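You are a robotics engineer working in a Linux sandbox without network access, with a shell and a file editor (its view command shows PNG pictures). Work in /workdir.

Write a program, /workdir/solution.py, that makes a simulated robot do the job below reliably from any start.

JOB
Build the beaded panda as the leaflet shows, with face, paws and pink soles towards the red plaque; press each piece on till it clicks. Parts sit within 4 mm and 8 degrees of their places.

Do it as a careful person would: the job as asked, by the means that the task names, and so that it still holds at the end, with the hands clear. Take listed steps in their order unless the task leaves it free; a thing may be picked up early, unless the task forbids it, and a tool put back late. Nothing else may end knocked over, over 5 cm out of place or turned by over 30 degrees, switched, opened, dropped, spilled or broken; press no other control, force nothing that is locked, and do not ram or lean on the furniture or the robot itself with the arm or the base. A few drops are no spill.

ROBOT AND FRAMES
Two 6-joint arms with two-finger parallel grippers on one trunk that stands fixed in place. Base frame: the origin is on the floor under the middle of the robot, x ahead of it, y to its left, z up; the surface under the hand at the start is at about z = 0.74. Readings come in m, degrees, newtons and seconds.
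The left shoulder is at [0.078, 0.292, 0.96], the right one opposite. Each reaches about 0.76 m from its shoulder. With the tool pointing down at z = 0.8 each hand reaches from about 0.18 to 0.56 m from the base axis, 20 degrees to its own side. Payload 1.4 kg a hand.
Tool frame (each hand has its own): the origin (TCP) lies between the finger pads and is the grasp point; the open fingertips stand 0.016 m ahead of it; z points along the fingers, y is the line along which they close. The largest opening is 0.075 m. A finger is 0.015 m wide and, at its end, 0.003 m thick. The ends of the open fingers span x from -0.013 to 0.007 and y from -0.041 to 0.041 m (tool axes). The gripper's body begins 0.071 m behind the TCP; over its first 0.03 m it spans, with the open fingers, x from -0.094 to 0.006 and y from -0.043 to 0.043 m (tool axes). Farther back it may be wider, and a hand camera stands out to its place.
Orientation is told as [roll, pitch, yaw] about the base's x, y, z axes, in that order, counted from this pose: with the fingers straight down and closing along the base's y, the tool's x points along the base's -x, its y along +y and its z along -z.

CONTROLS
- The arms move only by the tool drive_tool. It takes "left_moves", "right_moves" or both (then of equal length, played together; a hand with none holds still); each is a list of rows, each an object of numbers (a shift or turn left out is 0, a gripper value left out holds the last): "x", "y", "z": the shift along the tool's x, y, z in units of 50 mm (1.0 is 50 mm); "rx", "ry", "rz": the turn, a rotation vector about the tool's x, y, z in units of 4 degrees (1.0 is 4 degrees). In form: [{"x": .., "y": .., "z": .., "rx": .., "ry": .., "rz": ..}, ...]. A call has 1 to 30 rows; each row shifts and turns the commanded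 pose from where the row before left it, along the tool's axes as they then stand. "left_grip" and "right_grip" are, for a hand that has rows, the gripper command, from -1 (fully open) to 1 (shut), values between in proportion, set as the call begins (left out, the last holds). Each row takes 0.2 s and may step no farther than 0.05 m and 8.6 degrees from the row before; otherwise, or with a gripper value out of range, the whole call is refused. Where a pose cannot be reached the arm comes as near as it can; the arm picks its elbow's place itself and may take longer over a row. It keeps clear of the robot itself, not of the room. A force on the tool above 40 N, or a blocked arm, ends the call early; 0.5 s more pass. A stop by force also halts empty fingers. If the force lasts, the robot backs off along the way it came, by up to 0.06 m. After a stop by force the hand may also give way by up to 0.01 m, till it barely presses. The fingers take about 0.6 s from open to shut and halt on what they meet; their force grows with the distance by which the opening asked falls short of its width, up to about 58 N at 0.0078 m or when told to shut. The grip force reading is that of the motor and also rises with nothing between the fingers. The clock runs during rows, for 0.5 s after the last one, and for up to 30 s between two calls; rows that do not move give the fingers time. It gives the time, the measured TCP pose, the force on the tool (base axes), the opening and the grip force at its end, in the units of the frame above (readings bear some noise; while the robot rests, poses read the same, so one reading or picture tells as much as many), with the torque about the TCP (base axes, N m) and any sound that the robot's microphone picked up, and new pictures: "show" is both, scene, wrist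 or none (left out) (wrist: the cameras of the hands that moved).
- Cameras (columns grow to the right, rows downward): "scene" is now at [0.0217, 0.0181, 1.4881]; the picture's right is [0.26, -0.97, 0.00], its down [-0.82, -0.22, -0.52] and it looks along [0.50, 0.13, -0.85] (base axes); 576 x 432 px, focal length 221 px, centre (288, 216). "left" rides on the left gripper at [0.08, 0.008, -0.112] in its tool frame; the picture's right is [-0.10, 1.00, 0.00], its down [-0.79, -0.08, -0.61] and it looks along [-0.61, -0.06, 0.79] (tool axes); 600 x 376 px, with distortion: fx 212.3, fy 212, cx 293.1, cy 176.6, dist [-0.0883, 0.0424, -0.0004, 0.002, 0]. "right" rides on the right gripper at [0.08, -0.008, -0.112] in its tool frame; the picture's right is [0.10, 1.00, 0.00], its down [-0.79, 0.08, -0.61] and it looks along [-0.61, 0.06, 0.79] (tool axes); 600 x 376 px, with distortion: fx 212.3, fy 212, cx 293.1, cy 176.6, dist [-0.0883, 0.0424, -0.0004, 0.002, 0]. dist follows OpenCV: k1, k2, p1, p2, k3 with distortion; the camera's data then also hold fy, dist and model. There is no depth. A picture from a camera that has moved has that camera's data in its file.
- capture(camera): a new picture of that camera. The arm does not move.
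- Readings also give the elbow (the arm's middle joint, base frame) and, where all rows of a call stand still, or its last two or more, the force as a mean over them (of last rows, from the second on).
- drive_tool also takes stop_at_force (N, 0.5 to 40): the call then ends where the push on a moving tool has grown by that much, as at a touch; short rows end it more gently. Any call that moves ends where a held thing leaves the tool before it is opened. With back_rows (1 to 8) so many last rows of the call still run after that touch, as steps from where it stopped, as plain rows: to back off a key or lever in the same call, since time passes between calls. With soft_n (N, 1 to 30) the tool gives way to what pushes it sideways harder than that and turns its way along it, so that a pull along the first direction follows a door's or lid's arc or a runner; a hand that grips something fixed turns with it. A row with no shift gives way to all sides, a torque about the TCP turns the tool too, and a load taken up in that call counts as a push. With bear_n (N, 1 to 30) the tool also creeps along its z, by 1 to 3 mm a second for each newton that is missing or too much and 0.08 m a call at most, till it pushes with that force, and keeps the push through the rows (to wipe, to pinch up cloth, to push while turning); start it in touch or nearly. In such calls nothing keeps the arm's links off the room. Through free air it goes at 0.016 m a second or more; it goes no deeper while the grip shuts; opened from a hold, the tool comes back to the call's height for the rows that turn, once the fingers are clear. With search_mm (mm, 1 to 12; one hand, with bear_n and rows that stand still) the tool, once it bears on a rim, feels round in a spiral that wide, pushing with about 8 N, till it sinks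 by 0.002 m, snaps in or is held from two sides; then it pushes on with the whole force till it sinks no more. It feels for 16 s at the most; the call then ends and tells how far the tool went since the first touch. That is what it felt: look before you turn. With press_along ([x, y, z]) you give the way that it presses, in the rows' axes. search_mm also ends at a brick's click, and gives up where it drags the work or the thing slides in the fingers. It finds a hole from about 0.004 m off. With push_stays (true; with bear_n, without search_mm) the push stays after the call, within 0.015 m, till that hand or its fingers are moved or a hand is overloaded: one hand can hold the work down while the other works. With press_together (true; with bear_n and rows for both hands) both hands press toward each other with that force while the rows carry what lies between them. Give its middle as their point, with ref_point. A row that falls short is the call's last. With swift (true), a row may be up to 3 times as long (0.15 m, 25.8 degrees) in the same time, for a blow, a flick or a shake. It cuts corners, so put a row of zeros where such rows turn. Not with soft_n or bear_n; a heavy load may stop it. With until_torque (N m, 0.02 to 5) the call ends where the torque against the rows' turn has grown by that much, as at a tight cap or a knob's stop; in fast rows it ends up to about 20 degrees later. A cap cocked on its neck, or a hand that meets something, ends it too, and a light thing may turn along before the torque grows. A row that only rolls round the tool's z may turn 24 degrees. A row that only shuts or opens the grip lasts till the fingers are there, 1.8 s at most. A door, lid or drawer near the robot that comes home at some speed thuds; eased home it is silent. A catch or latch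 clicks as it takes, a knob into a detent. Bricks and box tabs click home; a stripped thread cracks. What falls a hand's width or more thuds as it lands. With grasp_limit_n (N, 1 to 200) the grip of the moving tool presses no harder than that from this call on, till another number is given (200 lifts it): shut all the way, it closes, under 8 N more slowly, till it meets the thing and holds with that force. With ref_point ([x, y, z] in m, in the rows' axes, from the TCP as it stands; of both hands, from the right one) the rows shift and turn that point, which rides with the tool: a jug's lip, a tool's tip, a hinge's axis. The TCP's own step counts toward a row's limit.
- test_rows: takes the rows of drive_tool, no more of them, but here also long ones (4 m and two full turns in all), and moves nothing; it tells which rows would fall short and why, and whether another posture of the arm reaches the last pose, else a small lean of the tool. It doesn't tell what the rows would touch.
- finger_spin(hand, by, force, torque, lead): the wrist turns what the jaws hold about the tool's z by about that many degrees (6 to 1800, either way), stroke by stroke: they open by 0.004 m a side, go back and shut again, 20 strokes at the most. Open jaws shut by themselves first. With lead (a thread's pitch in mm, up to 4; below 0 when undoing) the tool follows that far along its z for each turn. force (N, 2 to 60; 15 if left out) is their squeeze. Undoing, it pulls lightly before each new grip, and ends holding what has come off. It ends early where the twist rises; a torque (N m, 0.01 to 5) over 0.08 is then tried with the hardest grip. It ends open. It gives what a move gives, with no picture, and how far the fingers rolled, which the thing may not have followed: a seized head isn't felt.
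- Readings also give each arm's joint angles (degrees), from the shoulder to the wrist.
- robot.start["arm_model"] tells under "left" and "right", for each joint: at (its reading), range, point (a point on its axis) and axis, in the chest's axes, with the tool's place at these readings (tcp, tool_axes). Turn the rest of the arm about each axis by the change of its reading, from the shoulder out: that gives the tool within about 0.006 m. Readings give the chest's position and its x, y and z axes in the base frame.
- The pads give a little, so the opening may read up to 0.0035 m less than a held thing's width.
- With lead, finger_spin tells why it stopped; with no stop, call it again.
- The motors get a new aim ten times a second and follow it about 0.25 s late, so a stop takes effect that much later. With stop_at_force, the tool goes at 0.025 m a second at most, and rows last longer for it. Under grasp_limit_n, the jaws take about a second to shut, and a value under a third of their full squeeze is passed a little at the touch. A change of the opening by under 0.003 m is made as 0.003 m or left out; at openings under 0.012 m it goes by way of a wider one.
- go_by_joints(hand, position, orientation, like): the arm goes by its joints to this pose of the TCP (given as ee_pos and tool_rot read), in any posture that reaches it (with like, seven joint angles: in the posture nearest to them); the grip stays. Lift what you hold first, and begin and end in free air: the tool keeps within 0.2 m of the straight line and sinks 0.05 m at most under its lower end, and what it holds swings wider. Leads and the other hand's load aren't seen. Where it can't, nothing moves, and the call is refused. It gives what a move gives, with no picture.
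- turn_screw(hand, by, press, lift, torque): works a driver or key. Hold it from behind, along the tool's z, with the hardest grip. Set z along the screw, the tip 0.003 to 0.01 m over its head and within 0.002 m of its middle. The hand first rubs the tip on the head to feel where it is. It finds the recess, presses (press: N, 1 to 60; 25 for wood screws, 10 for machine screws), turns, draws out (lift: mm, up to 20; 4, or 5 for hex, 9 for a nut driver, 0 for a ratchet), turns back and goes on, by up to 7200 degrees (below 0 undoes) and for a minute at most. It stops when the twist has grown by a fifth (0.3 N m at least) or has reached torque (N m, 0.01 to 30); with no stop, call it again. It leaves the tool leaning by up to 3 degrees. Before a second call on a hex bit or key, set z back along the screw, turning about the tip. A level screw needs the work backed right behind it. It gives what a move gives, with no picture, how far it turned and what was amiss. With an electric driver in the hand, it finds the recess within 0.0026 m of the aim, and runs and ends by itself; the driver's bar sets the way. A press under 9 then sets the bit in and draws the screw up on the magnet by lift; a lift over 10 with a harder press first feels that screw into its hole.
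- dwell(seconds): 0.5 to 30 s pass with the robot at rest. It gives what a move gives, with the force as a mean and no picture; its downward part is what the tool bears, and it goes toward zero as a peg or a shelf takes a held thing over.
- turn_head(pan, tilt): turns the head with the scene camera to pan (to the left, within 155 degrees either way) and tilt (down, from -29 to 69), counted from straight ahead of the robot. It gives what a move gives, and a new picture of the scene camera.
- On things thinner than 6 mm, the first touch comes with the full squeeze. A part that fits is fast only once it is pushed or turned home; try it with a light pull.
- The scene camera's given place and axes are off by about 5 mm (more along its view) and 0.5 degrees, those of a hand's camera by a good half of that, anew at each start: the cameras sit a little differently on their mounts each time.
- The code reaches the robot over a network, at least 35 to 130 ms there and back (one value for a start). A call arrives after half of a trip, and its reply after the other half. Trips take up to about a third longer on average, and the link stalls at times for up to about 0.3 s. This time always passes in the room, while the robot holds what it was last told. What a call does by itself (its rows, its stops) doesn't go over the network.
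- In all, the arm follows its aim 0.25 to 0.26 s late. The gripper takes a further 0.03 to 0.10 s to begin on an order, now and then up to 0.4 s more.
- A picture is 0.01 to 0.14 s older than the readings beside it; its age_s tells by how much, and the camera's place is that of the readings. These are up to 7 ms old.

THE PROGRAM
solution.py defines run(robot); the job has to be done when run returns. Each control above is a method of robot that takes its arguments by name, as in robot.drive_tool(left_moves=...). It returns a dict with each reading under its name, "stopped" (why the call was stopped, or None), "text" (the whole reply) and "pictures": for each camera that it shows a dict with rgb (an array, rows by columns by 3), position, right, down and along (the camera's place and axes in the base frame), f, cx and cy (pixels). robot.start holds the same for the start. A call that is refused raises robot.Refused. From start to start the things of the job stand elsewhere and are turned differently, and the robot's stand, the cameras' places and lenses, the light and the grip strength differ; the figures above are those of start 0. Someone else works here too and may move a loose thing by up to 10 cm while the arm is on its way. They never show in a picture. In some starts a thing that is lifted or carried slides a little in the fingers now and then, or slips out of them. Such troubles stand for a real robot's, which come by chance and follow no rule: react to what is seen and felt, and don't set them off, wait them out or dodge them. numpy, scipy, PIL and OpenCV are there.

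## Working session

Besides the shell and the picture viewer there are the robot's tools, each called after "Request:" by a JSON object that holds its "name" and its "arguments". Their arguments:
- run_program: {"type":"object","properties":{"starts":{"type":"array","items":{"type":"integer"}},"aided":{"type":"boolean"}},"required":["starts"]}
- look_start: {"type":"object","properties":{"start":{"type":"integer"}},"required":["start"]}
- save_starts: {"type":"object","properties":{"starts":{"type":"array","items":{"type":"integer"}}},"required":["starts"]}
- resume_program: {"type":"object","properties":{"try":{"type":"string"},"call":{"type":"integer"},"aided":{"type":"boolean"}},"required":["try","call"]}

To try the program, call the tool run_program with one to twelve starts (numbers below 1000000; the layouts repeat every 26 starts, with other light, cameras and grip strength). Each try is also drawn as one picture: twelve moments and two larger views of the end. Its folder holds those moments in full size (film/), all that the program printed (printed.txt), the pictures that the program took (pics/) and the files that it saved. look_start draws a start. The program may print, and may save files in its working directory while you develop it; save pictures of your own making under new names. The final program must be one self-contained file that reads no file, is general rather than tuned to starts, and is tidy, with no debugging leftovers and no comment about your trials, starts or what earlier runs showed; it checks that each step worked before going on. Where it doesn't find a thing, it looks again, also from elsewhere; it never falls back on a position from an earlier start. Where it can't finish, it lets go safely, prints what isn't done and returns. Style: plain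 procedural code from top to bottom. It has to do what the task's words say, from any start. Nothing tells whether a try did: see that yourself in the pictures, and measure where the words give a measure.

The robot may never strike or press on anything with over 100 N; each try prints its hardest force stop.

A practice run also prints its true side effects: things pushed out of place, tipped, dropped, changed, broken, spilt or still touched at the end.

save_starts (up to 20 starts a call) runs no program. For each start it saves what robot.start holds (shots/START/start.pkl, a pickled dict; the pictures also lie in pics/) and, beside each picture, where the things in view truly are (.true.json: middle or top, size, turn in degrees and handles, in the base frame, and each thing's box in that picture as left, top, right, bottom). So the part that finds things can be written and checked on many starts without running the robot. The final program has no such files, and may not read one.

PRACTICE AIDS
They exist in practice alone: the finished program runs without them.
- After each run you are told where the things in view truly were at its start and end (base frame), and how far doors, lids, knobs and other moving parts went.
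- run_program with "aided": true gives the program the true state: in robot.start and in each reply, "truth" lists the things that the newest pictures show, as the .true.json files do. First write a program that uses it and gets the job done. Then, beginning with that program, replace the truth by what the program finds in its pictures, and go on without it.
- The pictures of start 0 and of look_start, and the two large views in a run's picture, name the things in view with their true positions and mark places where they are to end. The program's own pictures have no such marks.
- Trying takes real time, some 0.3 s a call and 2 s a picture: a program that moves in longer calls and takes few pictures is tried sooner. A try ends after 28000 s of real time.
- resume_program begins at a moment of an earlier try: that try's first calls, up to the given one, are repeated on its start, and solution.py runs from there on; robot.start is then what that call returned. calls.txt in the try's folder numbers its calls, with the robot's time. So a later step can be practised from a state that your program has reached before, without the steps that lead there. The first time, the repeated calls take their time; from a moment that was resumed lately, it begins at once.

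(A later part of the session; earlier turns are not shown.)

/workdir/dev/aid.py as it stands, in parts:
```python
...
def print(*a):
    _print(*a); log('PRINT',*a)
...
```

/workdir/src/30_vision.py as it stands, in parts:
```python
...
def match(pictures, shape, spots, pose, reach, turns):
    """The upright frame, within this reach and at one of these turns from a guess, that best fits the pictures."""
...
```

Request:
{"name": "run_program", "arguments": {"starts": [26,27,28,29,30,31,32,33,34,35,36,37], "aided": true}}

```text
start 26: the program ran to its end; ended at 1153 s after 790 calls; force stops 0; side effects: none; picture: runs/023_start26/film.png
truly, at the start (base frame, m): panda plinth middle [0.444, 0.237, 0.757], turned 14.0 degrees; panda body middle [0.576, 0.165, 0.769], turned -11.0 degrees; panda shoulder yoke middle [0.575, -0.123, 0.753], turned 78.0 degrees; panda head middle [0.59, 0.33, 0.765], turned -121.0 degrees; panda ear middle [0.574, -0.017, 0.749], turned -149.0 degrees; panda foot middle [0.399, 0.076, 0.751], turned -150.0 degrees; panda ear middle [0.509, -0.204, 0.749], turned 151.0 degrees; panda foot middle [0.3, 0.157, 0.751], turned -66.0 degrees; panda tail middle [0.444, 0.385, 0.749], turned -59.0 degrees; bamboo stalk middle [0.393, -0.114, 0.808], turned -60.0 degrees; bamboo sprig middle [0.502, 0.038, 0.753], turned -152.0 degrees; stalk holder middle [0.393, -0.114, 0.755], turned -60.0 degrees; sample sign middle [0.665, 0.398, 0.757], turned -84.0 degrees
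truly, at the end (base frame, m): panda plinth middle [0.444, 0.236, 0.757], turned 14.0 degrees; panda body middle [0.432, 0.236, 0.791], turned 3.0 degrees; panda shoulder yoke middle [0.434, 0.227, 0.826], turned 13.0 degrees; panda head middle [0.432, 0.233, 0.857], turned 16.0 degrees; panda ear middle [0.446, 0.24, 0.884], turned -120.0 degrees; panda foot middle [0.419, 0.192, 0.773], turned 9.0 degrees; panda ear middle [0.415, 0.231, 0.883], turned 166.0 degrees; panda foot middle [0.462, 0.203, 0.773], turned 13.0 degrees; panda tail middle [0.422, 0.275, 0.771], turned -47.0 degrees; bamboo stalk middle [0.495, 0.237, 0.824], turned -77.0 degrees; bamboo sprig middle [0.49, 0.242, 0.891], turned 135.0 degrees

start 27: the program ran to its end; ended at 501 s after 312 calls; force stops 0; side effects: none; picture: runs/023_start27/film.png
truly, at the start (base frame, m): panda plinth middle [0.501, 0.024, 0.757], turned -102.0 degrees; panda body middle [0.435, 0.267, 0.769], turned -144.0 degrees; panda shoulder yoke middle [0.436, -0.264, 0.753], turned -73.0 degrees; panda head middle [0.31, 0.105, 0.765], turned 94.0 degrees; panda ear middle [0.399, -0.094, 0.749], turned -117.0 degrees; panda foot middle [0.559, 0.246, 0.751], turned 98.0 degrees; panda ear middle [0.442, -0.114, 0.749], turned -171.0 degrees; panda foot middle [0.372, 0.053, 0.751], turned 175.0 degrees; panda tail middle [0.445, -0.174, 0.749], turned 118.0 degrees; bamboo stalk middle [0.35, -0.19, 0.808], turned -95.0 degrees; bamboo sprig middle [0.323, 0.201, 0.753], turned 154.0 degrees; stalk holder middle [0.35, -0.19, 0.755], turned -95.0 degrees
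truly, at the end (base frame, m): panda plinth middle [0.501, 0.024, 0.757], turned -102.0 degrees; panda body middle [0.307, -0.031, 0.764], turned -93.0 degrees; panda shoulder yoke middle [0.436, -0.264, 0.753], turned -73.0 degrees; panda head middle [0.31, 0.105, 0.765], turned 94.0 degrees; panda ear middle [0.399, -0.094, 0.749], turned -117.0 degrees; panda foot middle [0.559, 0.246, 0.751], turned 98.0 degrees; panda ear middle [0.442, -0.114, 0.749], turned -171.0 degrees; panda foot middle [0.372, 0.053, 0.751], turned 175.0 degrees; panda tail middle [0.445, -0.174, 0.749], turned 118.0 degrees; bamboo stalk middle [0.35, -0.19, 0.808], turned -95.0 degrees; bamboo sprig middle [0.323, 0.201, 0.753], turned 154.0 degrees; stalk holder middle [0.35, -0.19, 0.755], turned -95.0 degrees
stopped in row 16 (left hand): the held thing left the tool; the commanded pose is now the measured one
stopped in row 12 (left hand): the held thing left the tool; the commanded pose is now the measured one
stopped in row 3 (left hand): the arm was blocked; the commanded pose is now the measured one
the body is not where it seemed to be
stopped in row 4 (right hand): the arm was blocked; the commanded pose is now the measured one
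Not done: the body and the steps after it.

start 28: the program crashed; ended at 922 s after 565 calls; force stops 1, the hardest at 40 N; side effects: none; picture: runs/023_start28/film.png
truly, at the start (base frame, m): panda plinth middle [0.558, 0.17, 0.757], turned -133.0 degrees; panda body middle [0.497, 0.377, 0.769], turned -39.0 degrees; panda shoulder yoke middle [0.258, 0.087, 0.753], turned -131.0 degrees; panda head middle [0.392, 0.264, 0.765], turned -47.0 degrees; panda ear middle [0.533, 0.03, 0.749], turned 18.0 degrees; panda foot middle [0.316, 0.241, 0.751], turned 118.0 degrees; panda ear middle [0.565, -0.028, 0.749], turned 149.0 degrees; panda foot middle [0.483, 0.043, 0.751], turned 5.0 degrees; panda tail middle [0.331, 0.087, 0.749], turned -22.0 degrees; bamboo stalk middle [0.497, -0.093, 0.808], turned -112.0 degrees; bamboo sprig middle [0.406, -0.038, 0.753], turned 36.0 degrees; stalk holder middle [0.497, -0.093, 0.755], turned -112.0 degrees
truly, at the end (base frame, m): panda plinth middle [0.49, 0.173, 0.757], turned -154.0 degrees; panda body middle [0.502, 0.177, 0.791], turned 168.0 degrees; panda shoulder yoke middle [0.258, 0.087, 0.753], turned -131.0 degrees; panda head middle [0.392, 0.264, 0.765], turned -47.0 degrees; panda ear middle [0.533, 0.03, 0.749], turned 18.0 degrees; panda foot middle [0.465, 0.202, 0.773], turned -152.0 degrees; panda ear middle [0.565, -0.028, 0.749], turned 149.0 degrees; panda foot middle [0.504, 0.221, 0.773], turned -154.0 degrees; panda tail middle [0.255, -0.001, 0.749], turned -130.0 degrees; bamboo stalk middle [0.497, -0.093, 0.808], turned -112.0 degrees; bamboo sprig middle [0.406, -0.038, 0.753], turned 36.0 degrees; stalk holder middle [0.497, -0.093, 0.755], turned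 -112.0 degrees
stopped in row 3 (left hand): the arm was blocked; the commanded pose is now the measured one
stopped in row 1 (left hand): the force on the tool passed its limit at 40 N (the readings are from after the stop); the commanded pose is now the measured one
the tail does not go on
no clear way for the left hand
no clear way for the left hand
no clear way for the left hand
no clear way for the left hand
no clear way for the left hand
Not done: the tail and the steps after it.
Traceback (most recent call last):
  File "solution.py", line 1688, in run
    try: _run(robot)
         ~~~~^^^^^^^
  File "solution.py", line 1623, in run
    clear_hands()
    ~~~~~~~~~~~^^
  File "solution.py", line 1531, in clear_hands
    park(hand)
    ~~~~^^^^^^
  File "solution.py", line 1522, in park
    travel(hand, parked(hand), None if ARMS[hand]["held"] else OPEN)
    ~~~~~~^^^^^^^^^^^^^^^^^^^^^^^^^^^^^^^^^^^^^^^^^^^^^^^^^^^^^^^^^^
  File "solution.py", line 845, in travel
    raise Trouble("no clear way for the " + hand + " hand")
<run_path>.Trouble: no clear way for the left hand

start 29: the program ran to its end; ended at 1310 s after 875 calls; force stops 1, the hardest at 40 N; side effects: none; picture: runs/023_start29/film.png
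truly, at the start (base frame, m): panda plinth middle [0.406, 0.11, 0.757], turned -76.0 degrees; panda body middle [0.497, 0.302, 0.769], turned -43.0 degrees; panda shoulder yoke middle [0.488, -0.019, 0.753], turned 179.0 degrees; panda head middle [0.238, 0.224, 0.765], turned 4.0 degrees; panda ear middle [0.567, 0.1, 0.749], turned 109.0 degrees; panda foot middle [0.297, -0.017, 0.751], turned -22.0 degrees; panda ear middle [0.226, -0.139, 0.749], turned -58.0 degrees; panda foot middle [0.35, -0.068, 0.751], turned 146.0 degrees; panda tail middle [0.311, 0.271, 0.749], turned 78.0 degrees; bamboo stalk middle [0.45, -0.125, 0.808], turned -56.0 degrees; bamboo sprig middle [0.352, -0.154, 0.753], turned -73.0 degrees; stalk holder middle [0.45, -0.125, 0.755], turned -56.0 degrees; sample sign middle [0.615, 0.398, 0.757], turned -84.0 degrees; leaflet middle [0.729, 0.017, 0.873], turned -90.0 degrees
truly, at the end (base frame, m): panda plinth middle [0.312, 0.041, 0.757], turned -36.0 degrees; panda body middle [0.304, 0.049, 0.791], turned -77.0 degrees; panda shoulder yoke middle [0.299, 0.042, 0.826], turned -35.0 degrees; panda head middle [0.302, 0.047, 0.857], turned -37.0 degrees; panda ear middle [0.318, 0.039, 0.883], turned 76.0 degrees; panda foot middle [0.263, 0.031, 0.773], turned -38.0 degrees; panda ear middle [0.291, 0.059, 0.884], turned -110.0 degrees; panda foot middle [0.299, 0.005, 0.773], turned -35.0 degrees; panda tail middle [0.327, 0.082, 0.771], turned 43.0 degrees; bamboo stalk middle [0.346, 0.002, 0.824], turned -125.0 degrees; bamboo sprig middle [0.339, -0.001, 0.891], turned -155.0 degrees
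a move fell short
stopped in row 7 (left hand): the force on the tool passed its limit at 40 N (the readings are from after the stop); the commanded pose is now the measured one

start 30: the program ran to its end; ended at 1202 s after 826 calls; force stops 0; side effects: none; picture: runs/023_start30/film.png
truly, at the start (base frame, m): panda plinth middle [0.468, 0.047, 0.757], turned 16.0 degrees; panda body middle [0.277, 0.127, 0.769], turned 34.0 degrees; panda shoulder yoke middle [0.478, -0.229, 0.753], turned -92.0 degrees; panda head middle [0.547, 0.354, 0.765], turned 30.0 degrees; panda ear middle [0.573, 0.176, 0.749], turned -96.0 degrees; panda foot middle [0.518, 0.175, 0.751], turned -59.0 degrees; panda ear middle [0.226, -0.076, 0.749], turned 134.0 degrees; panda foot middle [0.204, 0.186, 0.751], turned 72.0 degrees; panda tail middle [0.435, 0.24, 0.749], turned -105.0 degrees; bamboo stalk middle [0.493, -0.106, 0.808], turned -107.0 degrees; bamboo sprig middle [0.382, -0.162, 0.753], turned -61.0 degrees; stalk holder middle [0.493, -0.106, 0.755], turned -107.0 degrees
truly, at the end (base frame, m): panda plinth middle [0.467, 0.047, 0.757], turned 16.0 degrees; panda body middle [0.454, 0.046, 0.791], turned 50.0 degrees; panda shoulder yoke middle [0.457, 0.038, 0.826], turned 16.0 degrees; panda head middle [0.456, 0.043, 0.857], turned 16.0 degrees; panda ear middle [0.471, 0.051, 0.883], turned -79.0 degrees; panda foot middle [0.444, 0.003, 0.774], turned 13.0 degrees; panda ear middle [0.439, 0.041, 0.884], turned -179.0 degrees; panda foot middle [0.486, 0.014, 0.773], turned 17.0 degrees; panda tail middle [0.443, 0.085, 0.771], turned -89.0 degrees; bamboo stalk middle [0.518, 0.05, 0.824], turned -164.0 degrees;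 bamboo sprig middle [0.516, 0.043, 0.891], turned -104.0 degrees

start 31: the program ran to its end; ended at 568 s after 433 calls; force stops 0; side effects: none; picture: runs/023_start31/film.png
truly, at the start (base frame, m): panda plinth middle [0.477, 0.048, 0.757], turned -90.0 degrees; panda body middle [0.35, 0.118, 0.769], turned -116.0 degrees; panda shoulder yoke middle [0.59, -0.188, 0.753], turned 55.0 degrees; panda head middle [0.511, 0.215, 0.765], turned 179.0 degrees; panda ear middle [0.557, -0.285, 0.749], turned 86.0 degrees; panda foot middle [0.271, -0.027, 0.751], turned -96.0 degrees; panda ear middle [0.368, -0.021, 0.749], turned -65.0 degrees; panda foot middle [0.579, -0.086, 0.751], turned 35.0 degrees; panda tail middle [0.498, -0.253, 0.749], turned -143.0 degrees; bamboo stalk middle [0.45, -0.11, 0.808], turned -79.0 degrees; bamboo sprig middle [0.618, 0.006, 0.753], turned -135.0 degrees; stalk holder middle [0.45, -0.11, 0.755], turned -79.0 degrees
truly, at the end (base frame, m): panda plinth middle [0.477, 0.048, 0.757], turned -90.0 degrees; panda body middle [0.565, 0.305, 0.762], turned 69.0 degrees; panda shoulder yoke middle [0.59, -0.188, 0.753], turned 55.0 degrees; panda head middle [0.511, 0.215, 0.765], turned 179.0 degrees; panda ear middle [0.557, -0.285, 0.749], turned 86.0 degrees; panda foot middle [0.271, -0.027, 0.751], turned -96.0 degrees; panda ear middle [0.369, -0.022, 0.749], turned -65.0 degrees; panda foot middle [0.579, -0.086, 0.751], turned 35.0 degrees; panda tail middle [0.498, -0.253, 0.749], turned -143.0 degrees; bamboo stalk middle [0.45, -0.11, 0.808], turned -79.0 degrees; bamboo sprig middle [0.618, 0.006, 0.753], turned -135.0 degrees
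stopped in row 10 (left hand): the held thing left the tool; the commanded pose is now the measured one
the body does not go on
the body has slid in the fingers
stopped in row 5 (left hand): the held thing left the tool; the commanded pose is now the measured one
the body does not go on
stopped in row 18 (left hand): the held thing left the tool; the commanded pose is now the measured one
Not done: the body and the steps after it.

start 32: the program ran to its end; ended at 199 s after 121 calls; force stops 0; side effects: none; picture: runs/023_start32/film.png
truly, at the start (base frame, m): panda plinth middle [0.561, 0.109, 0.757], turned -94.0 degrees; panda body middle [0.364, 0.296, 0.769], turned -135.0 degrees; panda shoulder yoke middle [0.412, 0.08, 0.753], turned 127.0 degrees; panda head middle [0.551, 0.386, 0.765], turned -74.0 degrees; panda ear middle [0.435, -0.177, 0.749], turned 156.0 degrees; panda foot middle [0.605, 0.256, 0.751], turned 100.0 degrees; panda ear middle [0.407, -0.007, 0.749], turned 31.0 degrees; panda foot middle [0.301, -0.06, 0.751], turned -7.0 degrees; panda tail middle [0.422, 0.202, 0.749], turned 145.0 degrees; bamboo stalk middle [0.47, -0.105, 0.808], turned -62.0 degrees; bamboo sprig middle [0.56, -0.017, 0.753], turned 30.0 degrees; stalk holder middle [0.47, -0.105, 0.755], turned -62.0 degrees
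truly, at the end (base frame, m): panda plinth middle [0.51, 0.166, 0.757], turned -91.0 degrees; panda body middle [0.364, 0.296, 0.769], turned -135.0 degrees; panda shoulder yoke middle [0.412, 0.08, 0.753], turned 127.0 degrees; panda head middle [0.551, 0.386, 0.765], turned -74.0 degrees; panda ear middle [0.435, -0.177, 0.749], turned 156.0 degrees; panda foot middle [0.605, 0.256, 0.751], turned 100.0 degrees; panda ear middle [0.407, -0.007, 0.749], turned 31.0 degrees; panda foot middle [0.301, -0.06, 0.751], turned -7.0 degrees; panda tail middle [0.422, 0.202, 0.749], turned 145.0 degrees; bamboo stalk middle [0.47, -0.105, 0.808], turned -62.0 degrees; bamboo sprig middle [0.56, -0.017, 0.753], turned 30.0 degrees
the body is not where it seemed to be
the plinth is not where it seemed to be
the plinth is not where it seemed to be
the plinth is not where it seemed to be
the plinth is not where it seemed to be
the plinth is not where it seemed to be
Not done: the body and the steps after it.

start 33: the program ran to its end; ended at 754 s after 393 calls; force stops 0; side effects: none; picture: runs/023_start33/film.png
truly, at the start (base frame, m): panda plinth middle [0.509, 0.072, 0.757], turned 86.0 degrees; panda body middle [0.446, 0.226, 0.769], turned -19.0 degrees; panda shoulder yoke middle [0.329, -0.121, 0.753], turned -56.0 degrees; panda head middle [0.3, 0.227, 0.765], turned 95.0 degrees; panda ear middle [0.369, -0.233, 0.749], turned -178.0 degrees; panda foot middle [0.34, 0.095, 0.751], turned 8.0 degrees; panda ear middle [0.293, -0.035, 0.749], turned 32.0 degrees; panda foot middle [0.417, -0.035, 0.751], turned -83.0 degrees; panda tail middle [0.416, 0.142, 0.749], turned -174.0 degrees; bamboo stalk middle [0.458, -0.138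, 0.808], turned -56.0 degrees; bamboo sprig middle [0.539, -0.108, 0.753], turned -6.0 degrees; stalk holder middle [0.458, -0.138, 0.755], turned -56.0 degrees; sample sign middle [0.615, 0.298, 0.757], turned -84.0 degrees; leaflet middle [0.723, -0.058, 0.873], turned -97.0 degrees
truly, at the end (base frame, m): panda plinth middle [0.512, 0.053, 0.757], turned -2.0 degrees; panda body middle [0.5, 0.055, 0.791], turned -22.0 degrees; panda shoulder yoke middle [0.329, -0.121, 0.753], turned -56.0 degrees; panda head middle [0.3, 0.227, 0.765], turned 95.0 degrees; panda ear middle [0.369, -0.233, 0.749], turned -178.0 degrees; panda foot middle [0.34, 0.095, 0.751], turned 8.0 degrees; panda ear middle [0.293, -0.035, 0.749], turned 32.0 degrees; panda foot middle [0.417, -0.035, 0.751], turned -83.0 degrees; panda tail middle [0.416, 0.142, 0.749], turned -174.0 degrees; bamboo stalk middle [0.458, -0.138, 0.808], turned -56.0 degrees; bamboo sprig middle [0.539, -0.108, 0.753], turned -6.0 degrees
the plinth is not where it seemed to be
the plinth is not where it seemed to be
the plinth is not where it seemed to be
the plinth is not where it seemed to be
the plinth is not where it seemed to be
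the plinth is not where it seemed to be
the plinth is not where it seemed to be
the plinth is not where it seemed to be
the plinth is not where it seemed to be
the plinth is not where it seemed to be
the plinth is not where it seemed to be
Not done: the foot and the steps after it.

start 34: the program crashed; ended at 404 s after 290 calls; force stops 0; side effects: panda foot0 is still touched; picture: runs/023_start34/film.png
truly, at the start (base frame, m): panda plinth middle [0.489, 0.223, 0.757], turned -102.0 degrees; panda body middle [0.346, 0.36, 0.769], turned -32.0 degrees; panda shoulder yoke middle [0.466, 0.051, 0.753], turned 155.0 degrees; panda head middle [0.363, 0.266, 0.765], turned 118.0 degrees; panda ear middle [0.498, -0.059, 0.749], turned -24.0 degrees; panda foot middle [0.316, 0.195, 0.751], turned 82.0 degrees; panda ear middle [0.589, 0.335, 0.749], turned 25.0 degrees; panda foot middle [0.531, 0.385, 0.751], turned -30.0 degrees; panda tail middle [0.38, 0.198, 0.749], turned 112.0 degrees; bamboo stalk middle [0.436, -0.043, 0.808], turned -90.0 degrees; bamboo sprig middle [0.58, 0.046, 0.753], turned -111.0 degrees; stalk holder middle [0.436, -0.043, 0.755], turned -90.0 degrees
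truly, at the end (base frame, m): panda plinth middle [0.259, 0.453, 0.945], turned -46.0 degrees; panda body middle [0.27, 0.478, 0.969], turned -69.0 degrees; panda shoulder yoke middle [0.466, 0.051, 0.753], turned 155.0 degrees; panda head middle [0.363, 0.266, 0.765], turned 118.0 degrees; panda ear middle [0.498, -0.059, 0.749], turned -24.0 degrees; panda foot middle [0.226, 0.465, 0.984], turned -48.0 degrees; panda ear middle [0.589, 0.335, 0.749], turned 25.0 degrees; panda foot middle [0.256, 0.433, 0.981], turned -47.0 degrees; panda tail middle [0.38, 0.198, 0.749], turned 112.0 degrees; bamboo stalk middle [0.436, -0.043, 0.808], turned -90.0 degrees; bamboo sprig middle [0.58, 0.046, 0.753], turned -111.0 degrees
stopped in row 5 (left hand): the arm was blocked; the commanded pose is now the measured one
the plinth is not in sight
the plinth is not in sight
the plinth is not in sight
the plinth is not in sight
the plinth is not in sight
the plinth is not in sight
the plinth is not in sight
the plinth is not in sight
the plinth is not in sight
Not done: the foot and the steps after it.
Traceback (most recent call last):
  File "solution.py", line 1688, in run
    try: _run(robot)
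         ~~~~^^^^^^^
  File "solution.py", line 1623, in run
    clear_hands()
    ~~~~~~~~~~~^^
  File "solution.py", line 1532, in clear_hands
    survey()
    ~~~~~~^^
  File "solution.py", line 1647, in g
    r=f(*a,**k)
  File "solution.py", line 989, in survey
    raise Trouble("the plinth is not in sight")
<run_path>.Trouble: the plinth is not in sight

start 35: the program ran to its end; ended at 1338 s after 859 calls; force stops 0; side effects: none; picture: runs/023_start35/film.png
truly, at the start (base frame, m): panda plinth middle [0.533, 0.168, 0.757], turned -89.0 degrees; panda body middle [0.423, 0.36, 0.769], turned 161.0 degrees; panda shoulder yoke middle [0.291, -0.105, 0.753], turned 63.0 degrees; panda head middle [0.29, 0.246, 0.765], turned -68.0 degrees; panda ear middle [0.427, 0.009, 0.749], turned -5.0 degrees; panda foot middle [0.289, 0.138, 0.751], turned -155.0 degrees; panda ear middle [0.498, -0.041, 0.749], turned 145.0 degrees; panda foot middle [0.415, 0.063, 0.751], turned -16.0 degrees; panda tail middle [0.302, 0.064, 0.749], turned 106.0 degrees; bamboo stalk middle [0.515, -0.168, 0.808], turned -105.0 degrees; bamboo sprig middle [0.53, 0.038, 0.753], turned 108.0 degrees; stalk holder middle [0.515, -0.168, 0.755], turned -105.0 degrees
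truly, at the end (base frame, m): panda plinth middle [0.462, 0.005, 0.758], turned -166.0 degrees; panda body middle [0.473, 0.005, 0.792], turned -6.0 degrees; panda shoulder yoke middle [0.471, 0.014, 0.827], turned -166.0 degrees; panda head middle [0.472, 0.008, 0.858], turned -166.0 degrees; panda ear middle [0.488, 0.009, 0.885], turned -171.0 degrees; panda foot middle [0.443, 0.038, 0.774], turned -165.0 degrees; panda ear middle [0.455, 0.001, 0.884], turned 21.0 degrees; panda foot middle [0.486, 0.049, 0.775], turned -169.0 degrees; panda tail middle [0.484, -0.034, 0.773], turned -30.0 degrees; bamboo stalk middle [0.409, 0.004, 0.824], turned -76.0 degrees
the yoke is not where it seemed to be
stopped in row 6 (right hand): the arm was blocked; the commanded pose is now the measured one
no place to look from
the stalk is not where it seemed to be
the stalk is not where it seemed to be
the stalk is not where it seemed to be
the stalk is not where it seemed to be
Not done: the stalk and the steps after it.

start 36: the program ran to its end; ended at 1162 s after 795 calls; force stops 0; side effects: none; picture: runs/023_start36/film.png
truly, at the start (base frame, m): panda plinth middle [0.549, 0.205, 0.757], turned 94.0 degrees; panda body middle [0.511, 0.507, 0.769], turned -175.0 degrees; panda shoulder yoke middle [0.409, 0.129, 0.753], turned -38.0 degrees; panda head middle [0.558, 0.394, 0.765], turned -176.0 degrees; panda ear middle [0.446, 0.257, 0.749], turned -33.0 degrees; panda foot middle [0.509, 0.315, 0.751], turned 55.0 degrees; panda ear middle [0.482, -0.153, 0.749], turned -48.0 degrees; panda foot middle [0.673, 0.283, 0.751], turned -124.0 degrees; panda tail middle [0.653, 0.194, 0.749], turned 101.0 degrees; bamboo stalk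 middle [0.604, 0.076, 0.808], turned -73.0 degrees; bamboo sprig middle [0.464, 0.022, 0.753], turned 136.0 degrees; stalk holder middle [0.604, 0.076, 0.755], turned -73.0 degrees
truly, at the end (base frame, m): panda plinth middle [0.525, 0.193, 0.757], turned -28.0 degrees; panda body middle [0.515, 0.201, 0.791], turned 161.0 degrees; panda shoulder yoke middle [0.511, 0.193, 0.826], turned -28.0 degrees; panda head middle [0.514, 0.198, 0.857], turned -28.0 degrees; panda ear middle [0.529, 0.193, 0.884], turned -75.0 degrees; panda foot middle [0.517, 0.156, 0.773], turned -27.0 degrees; panda ear middle [0.5, 0.209, 0.883], turned -75.0 degrees; panda foot middle [0.478, 0.176, 0.773], turned -29.0 degrees; panda tail middle [0.534, 0.236, 0.771], turned 62.0 degrees; bamboo stalk middle [0.564, 0.159, 0.824], turned -43.0 degrees; bamboo sprig middle [0.563, 0.166, 0.891], turned 92.0 degrees

start 37: the program crashed; ended at 831 s after 527 calls; force stops 0; side effects: panda arms is still touched; picture: runs/023_start37/film.png
truly, at the start (base frame, m): panda plinth middle [0.448, 0.06, 0.757], turned 100.0 degrees; panda body middle [0.371, 0.194, 0.769], turned -88.0 degrees; panda shoulder yoke middle [0.582, -0.145, 0.753], turned 93.0 degrees; panda head middle [0.499, 0.232, 0.765], turned -59.0 degrees; panda ear middle [0.407, -0.212, 0.749], turned -38.0 degrees; panda foot middle [0.561, 0.305, 0.751], turned 76.0 degrees; panda ear middle [0.597, 0.058, 0.749], turned 62.0 degrees; panda foot middle [0.408, -0.094, 0.751], turned 169.0 degrees; panda tail middle [0.541, -0.316, 0.749], turned 34.0 degrees; bamboo stalk middle [0.474, -0.123, 0.808], turned -87.0 degrees; bamboo sprig middle [0.613, -0.252, 0.753], turned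 -12.0 degrees; stalk holder middle [0.474, -0.123, 0.755], turned -87.0 degrees
truly, at the end (base frame, m): panda plinth middle [0.216, -0.449, 0.935], turned 45.0 degrees; panda body middle [0.213, -0.462, 0.968], turned -42.0 degrees; panda shoulder yoke middle [0.226, -0.474, 0.999], turned 45.0 degrees; panda head middle [0.499, 0.232, 0.765], turned -59.0 degrees; panda ear middle [0.407, -0.212, 0.749], turned -38.0 degrees; panda foot middle [0.22, -0.501, 0.941], turned 45.0 degrees; panda ear middle [0.597, 0.058, 0.749], turned 62.0 degrees; panda foot middle [0.251, -0.47, 0.94], turned 45.0 degrees; panda tail middle [0.181, -0.431, 0.96], turned 78.0 degrees; bamboo stalk middle [0.44, -0.198, 0.808], turned -155.0 degrees; bamboo sprig middle [0.613, -0.252, 0.753], turned -12.0 degrees; stalk holder middle [0.443, -0.194, 0.755], turned -140.0 degrees
the plinth is not where it seemed to be
stopped in row 4 (right hand): the arm was blocked; the commanded pose is now the measured one
stopped in row 4 (right hand): the arm was blocked; the commanded pose is now the measured one
the plinth is not in sight
the plinth is not in sight
the plinth is not in sight
Not done: the yoke and the steps after it.
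Traceback (most recent call last):
  File "solution.py", line 1688, in run
    try: _run(robot)
         ~~~~^^^^^^^
  File "solution.py", line 1623, in run
    clear_hands()
    ~~~~~~~~~~~^^
  File "solution.py", line 1532, in clear_hands
    survey()
    ~~~~~~^^
  File "solution.py", line 1647, in g
    r=f(*a,**k)
  File "solution.py", line 989, in survey
    raise Trouble("the plinth is not in sight")
<run_path>.Trouble: the plinth is not in sight
```

```bash
cd /workdir; for s in 27 31; do echo == $s; cut -c1-210 runs/023_start$s/out.txt | grep -v "press moved" | head -75; done
```

```text
== 27
   2.8 survey base [503.   22.9 740. ] yaw -102.0 body(432,266)0.90 head(306,103)0.85 yoke(447,-264)0.84 stalk(353,-192)0.62 sprig(327,196)0.75 tail(447,-176)0.82 ear(557,246)0.78 ear(372,49)0.73 ear(444,-115)0
  51.6 base left [503.   22.9 740. ] yaw -101.2 7 [(0.9, 1), (0.94, 1), (0.97, 2), (0.95, 1), (0.96, 1), (1.0, 2), (0.99, 2)] TRUE-est [-2.   1.1 -0. ] yaw -0.8 tilt 0
  51.6 calibrated left [-0.1 -0.5  0.2 -1.5  0.7  0.1] [-4.9 -0.6 -1.7  0.1 -1.   0.1] [-0.2 -0.1 -0. ]
  51.6 plan body left 0.0 (-12, 2, 22) grasp [15. 20.] [-12.   2.  22.] yaw 0.0
  62.2 base left [502.8  23.  740.1] yaw -101.2 2 [(0.89, 1), (0.83, 0)] TRUE-est [-1.8  1.  -0.1] yaw -0.8 tilt 0
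  72.3 located left body [436.4 268.7 739.1] yaw 0.0 doubt [0.6 0.7 1.  0.4 0.4 0.8] [(1.0, 1), (0.98, 1)] TRUE-est [-1.4 -1.7  0.9] yaw -0.0 tilt 0
  72.3 plan body left 0.0 (-12, 2, 22) grasp [15. 20.] [-12.   2.  22.] yaw 0.0
  79.6    update body [435.4 267.3 738.5] yaw -0.0 vs track [-0.7 -0.9 -0.4] match 0.97 n 72 strain 2 TRUE-est [-0.4 -0.3  1.5] yaw 0.0 tilt 0
  83.7    sink to 16.0 True off [-0.3 -0.4 17.7] F [0.1, 0.3, -0.2]
  84.6    update body [435.1 268.1 738.3] yaw 0.1 vs track [-0.8 -0.1 -0.5] match 0.86 n 80 strain 1 TRUE-est [-0.1 -1.1  1.7] yaw -0.1 tilt 0
  86.7    sink to 0.0 True off [-1.9  0.1 -1.7] F [0.4, 0.1, 0.0]
  95.1    load body w 53.1 shift(tool) [ 0.3 -0.2  0.1] turn(tool) [ 0.1  0.1 -0. ] match 0.72 n 58 TRUE-est [-0.1 -0.3  0.8] yaw -0.1 tilt 0
  99.4    send left 30 ['stopped in row 16 (left hand): the held thing left the tool; the commanded pose is now the measured one'] F [-0.4, -0.2, -0.4] w 0.0
  99.4 PRINT stopped in row 16 (left hand): the held thing left the tool; the commanded pose is now the measured one
 106.0 survey base [503.   22.9 740. ] yaw -102.0 body(469,195)0.91 head(306,103)0.85 yoke(447,-264)0.84 stalk(352,-192)0.61 sprig(327,196)0.76 tail(447,-175)0.84 ear(557,246)0.79 ear(372,49)0.74 ear(400,-95)0.
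 106.0 plan body left 0.0 (-12, 2, 22) grasp [15. 20.] [-12.   2.  22.] yaw 0.0
 119.5 base left [502.2  22.5 740.2] yaw -101.3 2 [(0.93, 0), (0.98, 0)] TRUE-est [-1.2  1.5 -0.2] yaw -0.7 tilt 0
 127.4 located left body [473.1 198.4 740.1] yaw 0.0 doubt [0.6 0.8 1.1 0.4 0.4 0.8] [(1.0, 0), (0.93, 0)] TRUE-est [-1.1 -2.4 -0.1] yaw -0.0 tilt 0
 127.4 plan body left 0.0 (-12, 2, 22) grasp [-0. 20.] [-12.   2.  22.] yaw 0.0
 132.7    update body [471.8 196.1 738.9] yaw -0.2 vs track [-1.  -1.4 -0.2] match 0.92 n 71 strain 3 TRUE-est [ 0.2 -0.1  1.1] yaw 0.2 tilt 0
 136.1    sink to 16.0 True off [ 0.2 -1.2 15.6] F [-0.4, 0.3, 1.8]
 137.7    update body [471.3 196.4 738.2] yaw -0.1 vs track [-1.3 -0.8 -0.4] match 0.88 n 82 strain 3 TRUE-est [ 0.7 -0.4  1.8] yaw 0.1 tilt 0
 139.9    sink to 0.0 True off [-1.9  1.  -1.5] F [-1.4, 0.4, 0.3]
 148.4    load body w 54.5 shift(tool) [ 0.8  0.2 -0.1] turn(tool) [ 0.1  0.1 -0. ] match 0.77 n 61 TRUE-est [ 0.1 -1.3  0.8] yaw 0.1 tilt 1
 151.5    send left 27 ['stopped in row 12 (left hand): the held thing left the tool; the commanded pose is now the measured one'] F [-1.6, 0.3, -0.6] w 0.0
 151.5 PRINT stopped in row 12 (left hand): the held thing left the tool; the commanded pose is now the measured one
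 158.3 survey base [503.   22.9 740. ] yaw -102.0 body(529,203)0.87 head(306,103)0.85 yoke(447,-264)0.84 stalk(352,-192)0.62 sprig(327,197)0.77 tail(448,-175)0.83 ear(372,49)0.74 ear(400,-95)0.69 ear(444,-115)0
 158.3 plan body left 0.0 (-12, 2, 22) grasp [15. 20.] [-12.   2.  22.] yaw 0.0
 174.6 base left [502.7  23.  739.8] yaw -101.2 2 [(0.88, 1), (0.97, 1)] TRUE-est [-1.7  1.   0.2] yaw -0.8 tilt 0
 184.6 located left body [529.8 203.1 742.2] yaw 0.0 doubt [0.7 0.9 1.1 0.4 0.4 0.8] [(0.91, 2), (0.79, 1)] TRUE-est [  0.2   3.9 -25.2] yaw -0.0 tilt 130
 184.6 plan body left 0.0 (-12, 2, 22) grasp [15. 20.] [-12.   2.  22.] yaw 0.0
 192.1    update body [529.1 203.3 743.1] yaw -0.0 vs track [-0.6  0.1  0.5] match 0.93 n 70 strain 2 TRUE-est [  0.9   3.7 -26.1] yaw 0.0 tilt 130
 195.3    sink to 16.0 True off [-0.7  1.  14.4] F [-2.0, -0.5, 0.4]
 196.1    update body [528.6 203.7 742.7] yaw -0.0 vs track [-1.   0.5  0.1] match 0.80 n 84 strain 1 TRUE-est [  1.4   3.3 -25.7] yaw 0.0 tilt 130
 198.2    sink to 0.0 True off [-0.   0.2 -0.6] F [0.8, -0.3, 0.7]
 204.4    load body w 52.8 shift(tool) [0.3 0.6 0.2] turn(tool) [-0.  0.  0.] match 0.82 n 57 TRUE-est [  2.1   4.6 -26.8] yaw 0.1 tilt 130
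 211.1    update plinth [502.3  22.3 739.7] yaw -101.2 vs track [-0.2 -0.5 -0.1] match 0.96 n 77 strain 1 TRUE-est [-1.3  1.7  0.3] yaw -0.8 tilt 0
 214.0    sink to 18.0 True off [-0.2 -0.8 18.9] F [3.9, -1.9, -0.3]
 215.7    update plinth [502.   21.9 740. ] yaw -101.3 vs track [-0.4 -0.7  0. ] match 0.98 n 83 strain 1 TRUE-est [-1.   2.1  0. ] yaw -0.7 tilt 0
 216.6    sink to 12.0 True off [ 0.6 -0.9 15.6] F [-3.6, 0.9, 1.0]
 221.5    sink to -2.0 False off [ 0.4 -0.4 10.8] F [-1.0, 0.1, 3.0]
 229.8    send left 3 ['stops so far: 1', 'stopped in row 3 (left hand): the arm was blocked; the commanded pose is now the measured one'] F [1.7, 0.4, 3.7] w 0.0528
 229.8 PRINT stopped in row 3 (left hand): the arm was blocked; the commanded pose is now the measured one
 236.6    send left 30 ['stops so far: 1'] F [0.7, -0.1, -0.1] w 0.0528
 237.8    send left 3 ['stops so far: 1'] F [0.4, 1.0, -1.1] w 0.0528
 237.8 survey base [503.   22.9 740. ] yaw -102.0 head(306,103)0.85 yoke(447,-264)0.83 stalk(353,-192)0.61 sprig(326,196)0.77 tail(447,-175)0.83 ear(557,246)0.78 ear(372,49)0.74 ear(444,-115)0.71 ear(400,-95)0.
 247.5    send left 30 ['stops so far: 1'] F [-1.8, 1.3, 0.0] w 0.0528
 249.3    send left 6 ['stops so far: 1'] F [0.3, 0.5, -0.7] w 0.0528
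 250.5    send left 3 ['stops so far: 1'] F [1.0, -0.5, -0.8] w 0.0528
 251.5    send left 2 ['stops so far: 1'] F [-0.1, 0.5, -1.0] w 0.0528
 252.5    send left 2 ['stops so far: 1'] F [0.2, 0.1, 0.2] w 0.0528
 253.6    send left 2 ['stops so far: 1'] F [0.6, 0.6, -0.2] w 0.0528
 253.6    sink to 8.0 True off [-0.   0.1  8. ] F [0.6, 0.6, -0.2]
 254.5    send left 1 ['stops so far: 1'] F [0.3, -1.7, 1.1] w 0.0528
 255.3    send left 1 ['stops so far: 1'] F [-0.2, 0.9, 3.0] w 0.0528
 256.1    send left 1 ['stops so far: 1'] F [-0.2, -0.3, 2.4] w 0.0528
 256.9    send left 1 ['stops so far: 1'] F [-0.5, 0.9, 3.9] w 0.0528
 256.9    sink to -14.0 False off [-0.3  0.1  3.4] F [-0.5, 0.9, 3.9]
 257.7    send left 1 ['stops so far: 1'] F [-0.3, 1.5, 1.8] w 0.0528
 259.6    send left 4 ['stops so far: 1'] F [-0.3, 0.4, 0.4] w 0.0626
 261.4    send left 6 ['stops so far: 1'] F [-0.5, 0.7, -0.3] w 0.0626
 261.4 put down [329. -33. 740.] yaw 30.0
 268.2    send left 30 ['stops so far: 1'] F [1.1, 0.3, 0.6] w 0.0748
 271.4    send left 13 ['stops so far: 1'] F [0.5, 1.2, -0.6] w 0.0748
 271.4 plan body left 0.0 (-12, 2, 22) grasp [15. 20.] [-12.   2.  22.] yaw 0.0
 278.3    send left 29 ['stops so far: 1'] F [1.0, -0.9, 0.7] w 0.0748
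 279.1    send left 1 ['stops so far: 1'] F [0.0, 0.4, -0.6] w 0.0748
 279.9    send left 1 ['stops so far: 1'] F [-0.8, -0.3, 0.1] w 0.0748
 283.1    send left 10 ['stops so far: 1'] F [2.1, -0.3, 0.7] w 0.0748
 284.1    send left 1 ['stops so far: 1'] F [1.2, 0.0, -0.6] w 0.0748
 284.1 base left [502.5  22.8 739.7] yaw -101.4 2 [(0.97, 1), (0.96, 1)] TRUE-est [-1.5  1.2  0.3] yaw -0.6 tilt 0
 289.4    send left 20 ['stops so far: 1'] F [-2.0, 2.0, 0.0] w 0.0748
 290.3    send left 1 ['stops so far: 1'] F [-0.9, -0.2, 0.3] w 0.0748
 292.5    send left 5 ['stops so far: 1'] F [1.1, -2.2, -1.5] w 0.0748
 293.3    send left 1 ['stops so far: 1'] F [1.0, -0.7, -0.7] w 0.0748
== 31
   2.5 survey base [475.9  35.9 740. ] yaw -90.0 body(349,105)0.85 yoke(580,-194)0.77 head(509,199)0.78 sprig(621,0)0.78 stalk(447,-121)0.59 ear(577,-97)0.79 tail(497,-264)0.76 foot(271,-38)0.66 ear(366,-32)0.6
  46.4 base left [476.   36.3 740. ] yaw -90.9 7 [(0.88, 3), (0.93, 1), (0.91, 4), (0.98, 3), (0.76, 2), (0.93, 0), (0.96, 2)] TRUE-est [ 1.  11.7 -0. ] yaw 0.9 tilt 0
  46.4 calibrated left [-0.4 -0.5  0.4  2.7  0.8  1.7] [12.  -9.2 -3.   1.5 -1.8  1.5] [0.1 0.3 0. ]
  46.4 plan body left 0.0 (-12, 2, 22) grasp [-0. 10.] [-12.   2.  22.] yaw 0.0
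  55.3 base left [475.5  36.2 739.3] yaw -91.2 2 [(0.98, 1), (0.83, 3)] TRUE-est [ 1.5 11.8  0.7] yaw 1.2 tilt 0
  70.4 located left body [349.5 108.  740. ] yaw -0.0 doubt [0.6 0.6 0.8 0.4 0.4 0.8] [(1.0, 2), (0.99, 3), (0.84, 1)] TRUE-est [ 0.5 10.  -0. ] yaw 0.0 tilt 0
  70.4 plan body left 0.0 (-12, 2, 22) grasp [-0. 10.] [-12.   2.  22.] yaw 0.0
  78.2    update body [348.3 108.2 739.8] yaw -0.5 vs track [-0.9  0.2 -0.1] match 0.93 n 73 strain 1 TRUE-est [1.7 9.8 0.2] yaw 0.5 tilt 0
  81.3    sink to 16.0 True off [-0.5 -0.2 16.5] F [0.6, -1.1, 1.6]
  82.9    update body [348.  107.9 739.6] yaw -0.5 vs track [-1.1  0.1 -0.1] match 0.90 n 77 strain 1 TRUE-est [ 2.  10.1  0.4] yaw 0.5 tilt 0
  85.0    sink to 0.0 True off [-0.5  0.6 -1.1] F [-0.2, 0.4, 0.9]
  93.3    load body w 52.6 shift(tool) [ 0.7 -0.1  0. ] turn(tool) [-0.1  0.1  0. ] match 0.84 n 55 TRUE-est [ 3.1 10.2  0. ] yaw -0.4 tilt 1
  96.0    send left 26 ['stopped in row 10 (left hand): the held thing left the tool; the commanded pose is now the measured one'] F [-1.8, 1.5, 0.3] w 0.0
  96.0 PRINT stopped in row 10 (left hand): the held thing left the tool; the commanded pose is now the measured one
 103.9 survey base [475.9  35.9 740. ] yaw -90.0 body(242,380)0.86 head(508,199)0.78 yoke(581,-193)0.76 stalk(448,-121)0.60 ear(577,-96)0.83 sprig(621,0)0.76 tail(497,-264)0.75 foot(271,-38)0.64 ear(366,-31)0.6
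 103.9 plan body left 1.7 (-12, 2, 22) grasp [-60.   0.] [-12.   2.  22.] yaw 30.0
 119.9 base left [476.1  35.2 739.6] yaw -90.9 2 [(0.97, 3), (1.0, 2)] TRUE-est [ 0.9 12.8  0.4] yaw 0.9 tilt 0
 131.5 located left body [240.7 386.6 741.4] yaw 0.0 doubt [0.6 0.6 0.9 0.4 0.4 0.8] [(0.92, 1), (0.93, 1)] TRUE-est [ -2.7   6.4 -27.4] yaw -0.0 tilt 130
 131.5 plan body left 1.8 (-12, 2, 22) grasp [-60.   0.] [-12.   2.  22.] yaw 15.0
 141.8    update body [242.  387.4 743.3] yaw -0.1 vs track [1.  0.4 1.8] match 0.70 n 71 strain 1 TRUE-est [ -4.    5.6 -29.3] yaw 0.1 tilt 130
 144.9    sink to 16.0 True off [ 0.1  0.4 16.2] F [0.3, 0.2, 0.7]
 145.7    update body [241.9 387.4 743.2] yaw -0.1 vs track [0.9 0.2 1.7] match 0.68 n 81 strain 1 TRUE-est [ -3.9   5.6 -29.2] yaw 0.1 tilt 130
 147.8    sink to 0.0 True off [-0.1  0.3 -0.1] F [0.4, -0.7, 0.0]
 152.9    load body w 54.1 shift(tool) [-0.  -0.1 -0.2] turn(tool) [-0.  0.  0.] match 0.62 n 58 TRUE-est [ -4.9   6.3 -30.3] yaw 0.1 tilt 129
 160.5    beads differ
 160.5    load body w 53.8 shift(tool) [1.7 0.1 1.5] turn(tool) [-0.  -0.1  0. ] match 0.39 n 54 TRUE-est [ -3.6  15.3 -37. ] yaw -0.3 tilt 130
 160.5    load body w 53.8 shift(tool) [-0.   0.1  2. ] turn(tool) [-0.  0.  0.] match 0.62 n 56 TRUE-est [ -2.3  16.6 -32.5] yaw -0.3 tilt 130
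 160.5    load body w 53.8 shift(tool) [-0.6  0.  -0.7] turn(tool) [-0.   0.4 -0. ] match 0.61 n 57 TRUE-est [ -1.9  17.  -31.3] yaw -0.3 tilt 130
 160.5    load body w 53.8 shift(tool) [-1.4 -0.  -3.4] turn(tool) [-0.   0.4 -0. ] match 0.61 n 56 TRUE-est [ -1.3  17.5 -30. ] yaw -0.3 tilt 130
 160.5    load body w 53.8 shift(tool) [ 0.2 -0.2 -0.6] turn(tool) [ 0.   0.1 -0. ] match 0.24 n 59 TRUE-est [ -2.4  16.3 -23.2] yaw -0.3 tilt 130
 160.5    load body w 53.8 shift(tool) [ 0.4 -0.1  0.2] turn(tool) [ 0.   0.1 -0. ] match 0.33 n 60 TRUE-est [ -2.5  16.3 -18.4] yaw -0.3 tilt 130
 160.5    load body w 53.8 shift(tool) [ 0.5 -0.   1.1] turn(tool) [-0. -0.  0.] match 0.29 n 62 TRUE-est [ -2.7  16.3 -13.5] yaw -0.3 tilt 130
 160.5    update plinth [476.6  34.7 739.5] yaw -90.8 vs track [ 0.4 -0.5 -0.1] match 0.85 n 67 strain 0 TRUE-est [ 0.4 13.3  0.5] yaw 0.8 tilt 0
 163.8    sink to 18.0 True off [-0.8 -0.1 19.2] F [0.0, -0.4, -0.5]
 164.6    update plinth [476.5  34.9 739.7] yaw -90.8 vs track [ 0.3 -0.3 -0. ] match 0.87 n 78 strain 0 TRUE-est [ 0.5 13.1  0.3] yaw 0.8 tilt 0
 165.7    sink to 12.0 True off [ 0.1  0.1 13.3] F [0.3, 0.1, 1.3]
 170.5    sink to -2.0 False off [ 0.3 -0.5 12.4] F [-0.1, -0.4, 6.4]
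 177.8    sink to -2.0 False off [ 1.5  0.1 12.3] F [0.4, 0.7, 3.9]
 185.1    sink to -2.0 False off [ 0.7 -0.7 13. ] F [1.8, -2.4, 3.9]
 192.4    sink to -2.0 False off [ 0.4 -0.1 12.7] F [0.2, -0.1, 5.6]
 200.0    sink to -2.0 False off [ 1.  -0.6 12.4] F [-0.2, 0.0, 4.8]
 208.3    sink to -2.0 False off [ 1.4  0.9 12.7] F [0.0, -0.3, 4.3]
 216.2    sink to -2.0 False off [ 1.3  0.4 12.4] F [-0.7, -1.4, 4.2]
 224.7    sink to -2.0 False off [ 1.1 -0.6 12.3] F [-0.3, -0.8, 3.5]
 233.2    sink to -2.0 False off [ 0.2 -1.1 12.1] F [-0.7, -0.7, 5.6]
 235.9 PRINT the body does not go on
 243.8 survey base [475.9  35.9 740. ] yaw -90.0 head(508,199)0.78 yoke(581,-193)0.76 stalk(447,-121)0.59 sprig(621,-1)0.75 ear(577,-96)0.80 tail(497,-264)0.76 foot(271,-38)0.67 ear(366,-32)0.68 ear(555,-296)0.
 259.3    sink to 8.0 True off [-0.5  0.4  8.2] F [0.1, -0.6, -0.3]
 261.7    sink to -14.0 False off [ 0.4 -0.1  4.9] F [0.5, 0.1, 4.7]
 265.9 put down [335.  57. 740.] yaw 0.0
 275.3 plan body left 0.0 (-12, 2, 22) grasp [-0. 10.] [-12.   2.  22.] yaw 0.0
 287.9 base left [475.6  35.2 739.4] yaw -91.1 2 [(0.92, 1), (0.81, 2)] TRUE-est [ 1.4 12.8  0.6] yaw 1.1 tilt 0
 297.4 located left body [335.7  54.8 742.3] yaw -0.0 doubt [0.7 0.7 1.  0.4 0.4 0.8] [(0.94, 2), (1.0, 4)] TRUE-est [ -3.7  11.2 -28.3] yaw 0.0 tilt 130
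 297.4 plan body left 0.0 (-12, 2, 22) grasp [-0. 10.] [-12.   2.  22.] yaw 0.0
 304.9    update body [335.9  55.9 743.7] yaw -0.1 vs track [-0.   0.6  0.8] match 0.69 n 72 strain 2 TRUE-est [ -3.9  10.1 -29.7] yaw 0.1 tilt 130
 308.0    sink to 16.0 True off [ 0.5 -0.3 16.5] F [0.6, -0.6, 0.2]
 308.8    update body [335.   55.5 743.8] yaw -0.2 vs track [-0.8  0.3  0.8] match 0.69 n 77 strain 1 TRUE-est [ -3.   10.5 -29.8] yaw 0.2 tilt 130
 310.9    sink to 0.0 True off [-0.6 -0.2 -1.3] F [-0.4, 0.4, 0.3]
 319.2    load body w 52.4 shift(tool) [ 0.5  0.1 -0.1] turn(tool) [ 0. -0. -0.] match 0.53 n 55 TRUE-est [ -2.9  11.2 -29.8] yaw 0.3 tilt 129
 326.2    beads differ
 326.2    load body w 51.8 shift(tool) [0.2 0.  0.5] turn(tool) [-0.1 -0.2  0. ] match 0.06 n 49 TRUE-est [  1.   14.6 -52.1] yaw 0.5 tilt 140
 326.2    load body w 51.8 shift(tool) [0.3 0.  0.5] turn(tool) [ 0.  -0.1 -0. ] match 0.06 n 52 TRUE-est [  1.   14.5 -48. ] yaw 0.5 tilt 140
 326.2    load body w 51.8 shift(tool) [ 0.7 -0.   1.1] turn(tool) [-0.  -0.8  0. ] match 0.12 n 52 TRUE-est [  1.   14.2 -43.3] yaw 0.5 tilt 140
 326.2    load body w 51.8 shift(tool) [ 0.9 -0.   0.6] turn(tool) [-0.   0.2  0. ] match 0.24 n 55 TRUE-est [  1.   13.9 -39.8] yaw 0.5 tilt 140
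 326.2    load body w 51.8 shift(tool) [0.7 0.  0.6] turn(tool) [ 0.  -0.1 -0. ] match 0.24 n 55 TRUE-est [  1.   14.1 -35.9] yaw 0.5 tilt 140
 326.2    load body w 51.8 shift(tool) [-0.4 -0.  -0.4] turn(tool) [-0.   0.2  0. ] match 0.22 n 55 TRUE-est [  1.1  15.  -33. ] yaw 0.5 tilt 140
 326.2    load body w 51.8 shift(tool) [0.4 0.2 0.2] turn(tool) [ 0.  0. -0.] match 0.51 n 57 TRUE-est [  0.8  14.3 -28.3] yaw 0.5 tilt 140
 326.2 PRINT the body has slid in the fingers
 334.0 survey base [475.9  35.9 740. ] yaw -90.0 head(508,199)0.78 yoke(581,-193)0.77 stalk(448,-121)0.60 sprig(621,-1)0.78 ear(577,-97)0.79 tail(497,-264)0.76 foot(271,-38)0.66 ear(366,-32)0.66 ear(555,-296)0.
 349.5    sink to 8.0 True off [-0.3  0.9  6.4] F [0.4, -0.8, 0.8]
 351.9    sink to -14.0 False off [0.3 0.2 3.6] F [-0.1, 0.7, 6.6]
 356.1 put down [333.  57. 740.] yaw 0.0
 365.3 plan body left 0.0 (-12, 2, 22) grasp [-0. 10.] [-12.   2.  22.] yaw 0.0
 376.1 base left [475.3  35.9 739.8] yaw -91.1 2 [(0.93, 2), (0.86, 2)] TRUE-est [ 1.7 12.1  0.2] yaw 1.1 tilt 0
 385.0 located left body [334.8  56.3 742.3] yaw 0.0 doubt [0.7 0.7 1.  0.4 0.4 0.8] [(0.95, 2), (0.98, 2)] TRUE-est [ -2.8  11.7 -28.3] yaw -0.0 tilt 130
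```

```bash
cd /workdir; cat > dev/slips.py <<'E'
import glob,re,sys
for f in sorted(glob.glob('/workdir/runs/0*/out.txt')):
    if f.split('/')[-2][:3]<sys.argv[1]: continue
    seq=[];last=None
    for l in open(f):
        m=re.match(r'\s*([\d.]+)\s+load (\w+)',l)
        if 'located' in l: last=None
        if m and last is None: last=float(m.group(1)); seq.append(m.group(2)[:2])
        if 'PRINT' in l and ('left the tool' in l or 'slipped' in l):
            t=float(l.split()[0]); seq.append('<SLIP %s>'%('lift' if last is None else '%.1f'%(t-last)))
        if 'PRINT' in l and 'has slid' in l: seq.append('<slid>')
    print(f.split('/')[-2],' '.join(seq))
E
python dev/slips.py 014
```

```text
014_start19 
015_start19 
016_start19 
017_start19 
018_start19 
018_start22 
019_start19 
020_start0 bo fo fo
020_start17 fo fo
021_start0 bo fo fo ta yo yo <slid> yo yo <slid> yo <SLIP 2.4> <SLIP lift>
021_start1 bo <slid> bo <slid> bo <slid> bo <slid> bo <slid> <SLIP 33.0> bo fo fo
021_start11 <SLIP lift> bo bo fo fo ta yo he he he <SLIP 99.1> he he he he he he he he
021_start17 bo fo fo ta yo
021_start19 bo <slid> bo fo fo fo ta yo <SLIP 13.8> yo he he he he <SLIP 104.2>
021_start8 bo <slid> bo <slid> bo fo fo fo ta yo he he he ea
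022_start0 
022_start12 ea ea ta ta ta fo fo fo yo yo yo sp sp sp he he
022_start13 fo fo fo yo yo yo sp sp sp he he he bo bo bo st
022_start14 sp sp he he he bo bo bo st ea ea ta ta ta
022_start15 bo bo bo st ea ea ea ta fo fo fo yo <SLIP 1.9> yo <SLIP 2.4>
022_start17 
022_start19 
022_start2 st sp he he he bo bo ea ta ta ta fo fo fo
022_start3 st sp he he he bo bo bo ea ea ta ta ta fo fo fo
022_start4 st sp he he he bo bo bo ea ea ea ta ta ta fo fo
022_start5 st sp he he he bo bo bo ea ea ta ta ta
022_start8 
023_start26 bo fo fo ta yo yo he ea ea ea st sp
023_start27 bo <SLIP 4.3> bo <SLIP 3.1> bo bo
023_start28 bo bo fo fo fo ta
023_start29 bo fo fo fo ta yo he ea ea st sp
023_start30 bo fo fo fo fo ta yo he ea ea st sp
023_start31 bo <SLIP 2.7> bo bo <slid> bo <SLIP 1.7> bo <SLIP 91.3>
023_start32 
023_start33 bo
023_start34 bo fo fo fo
023_start35 bo fo fo ta yo yo he ea ea st
023_start36 bo fo fo fo ta yo he ea ea st sp
023_start37 bo fo fo ta yo yo
```

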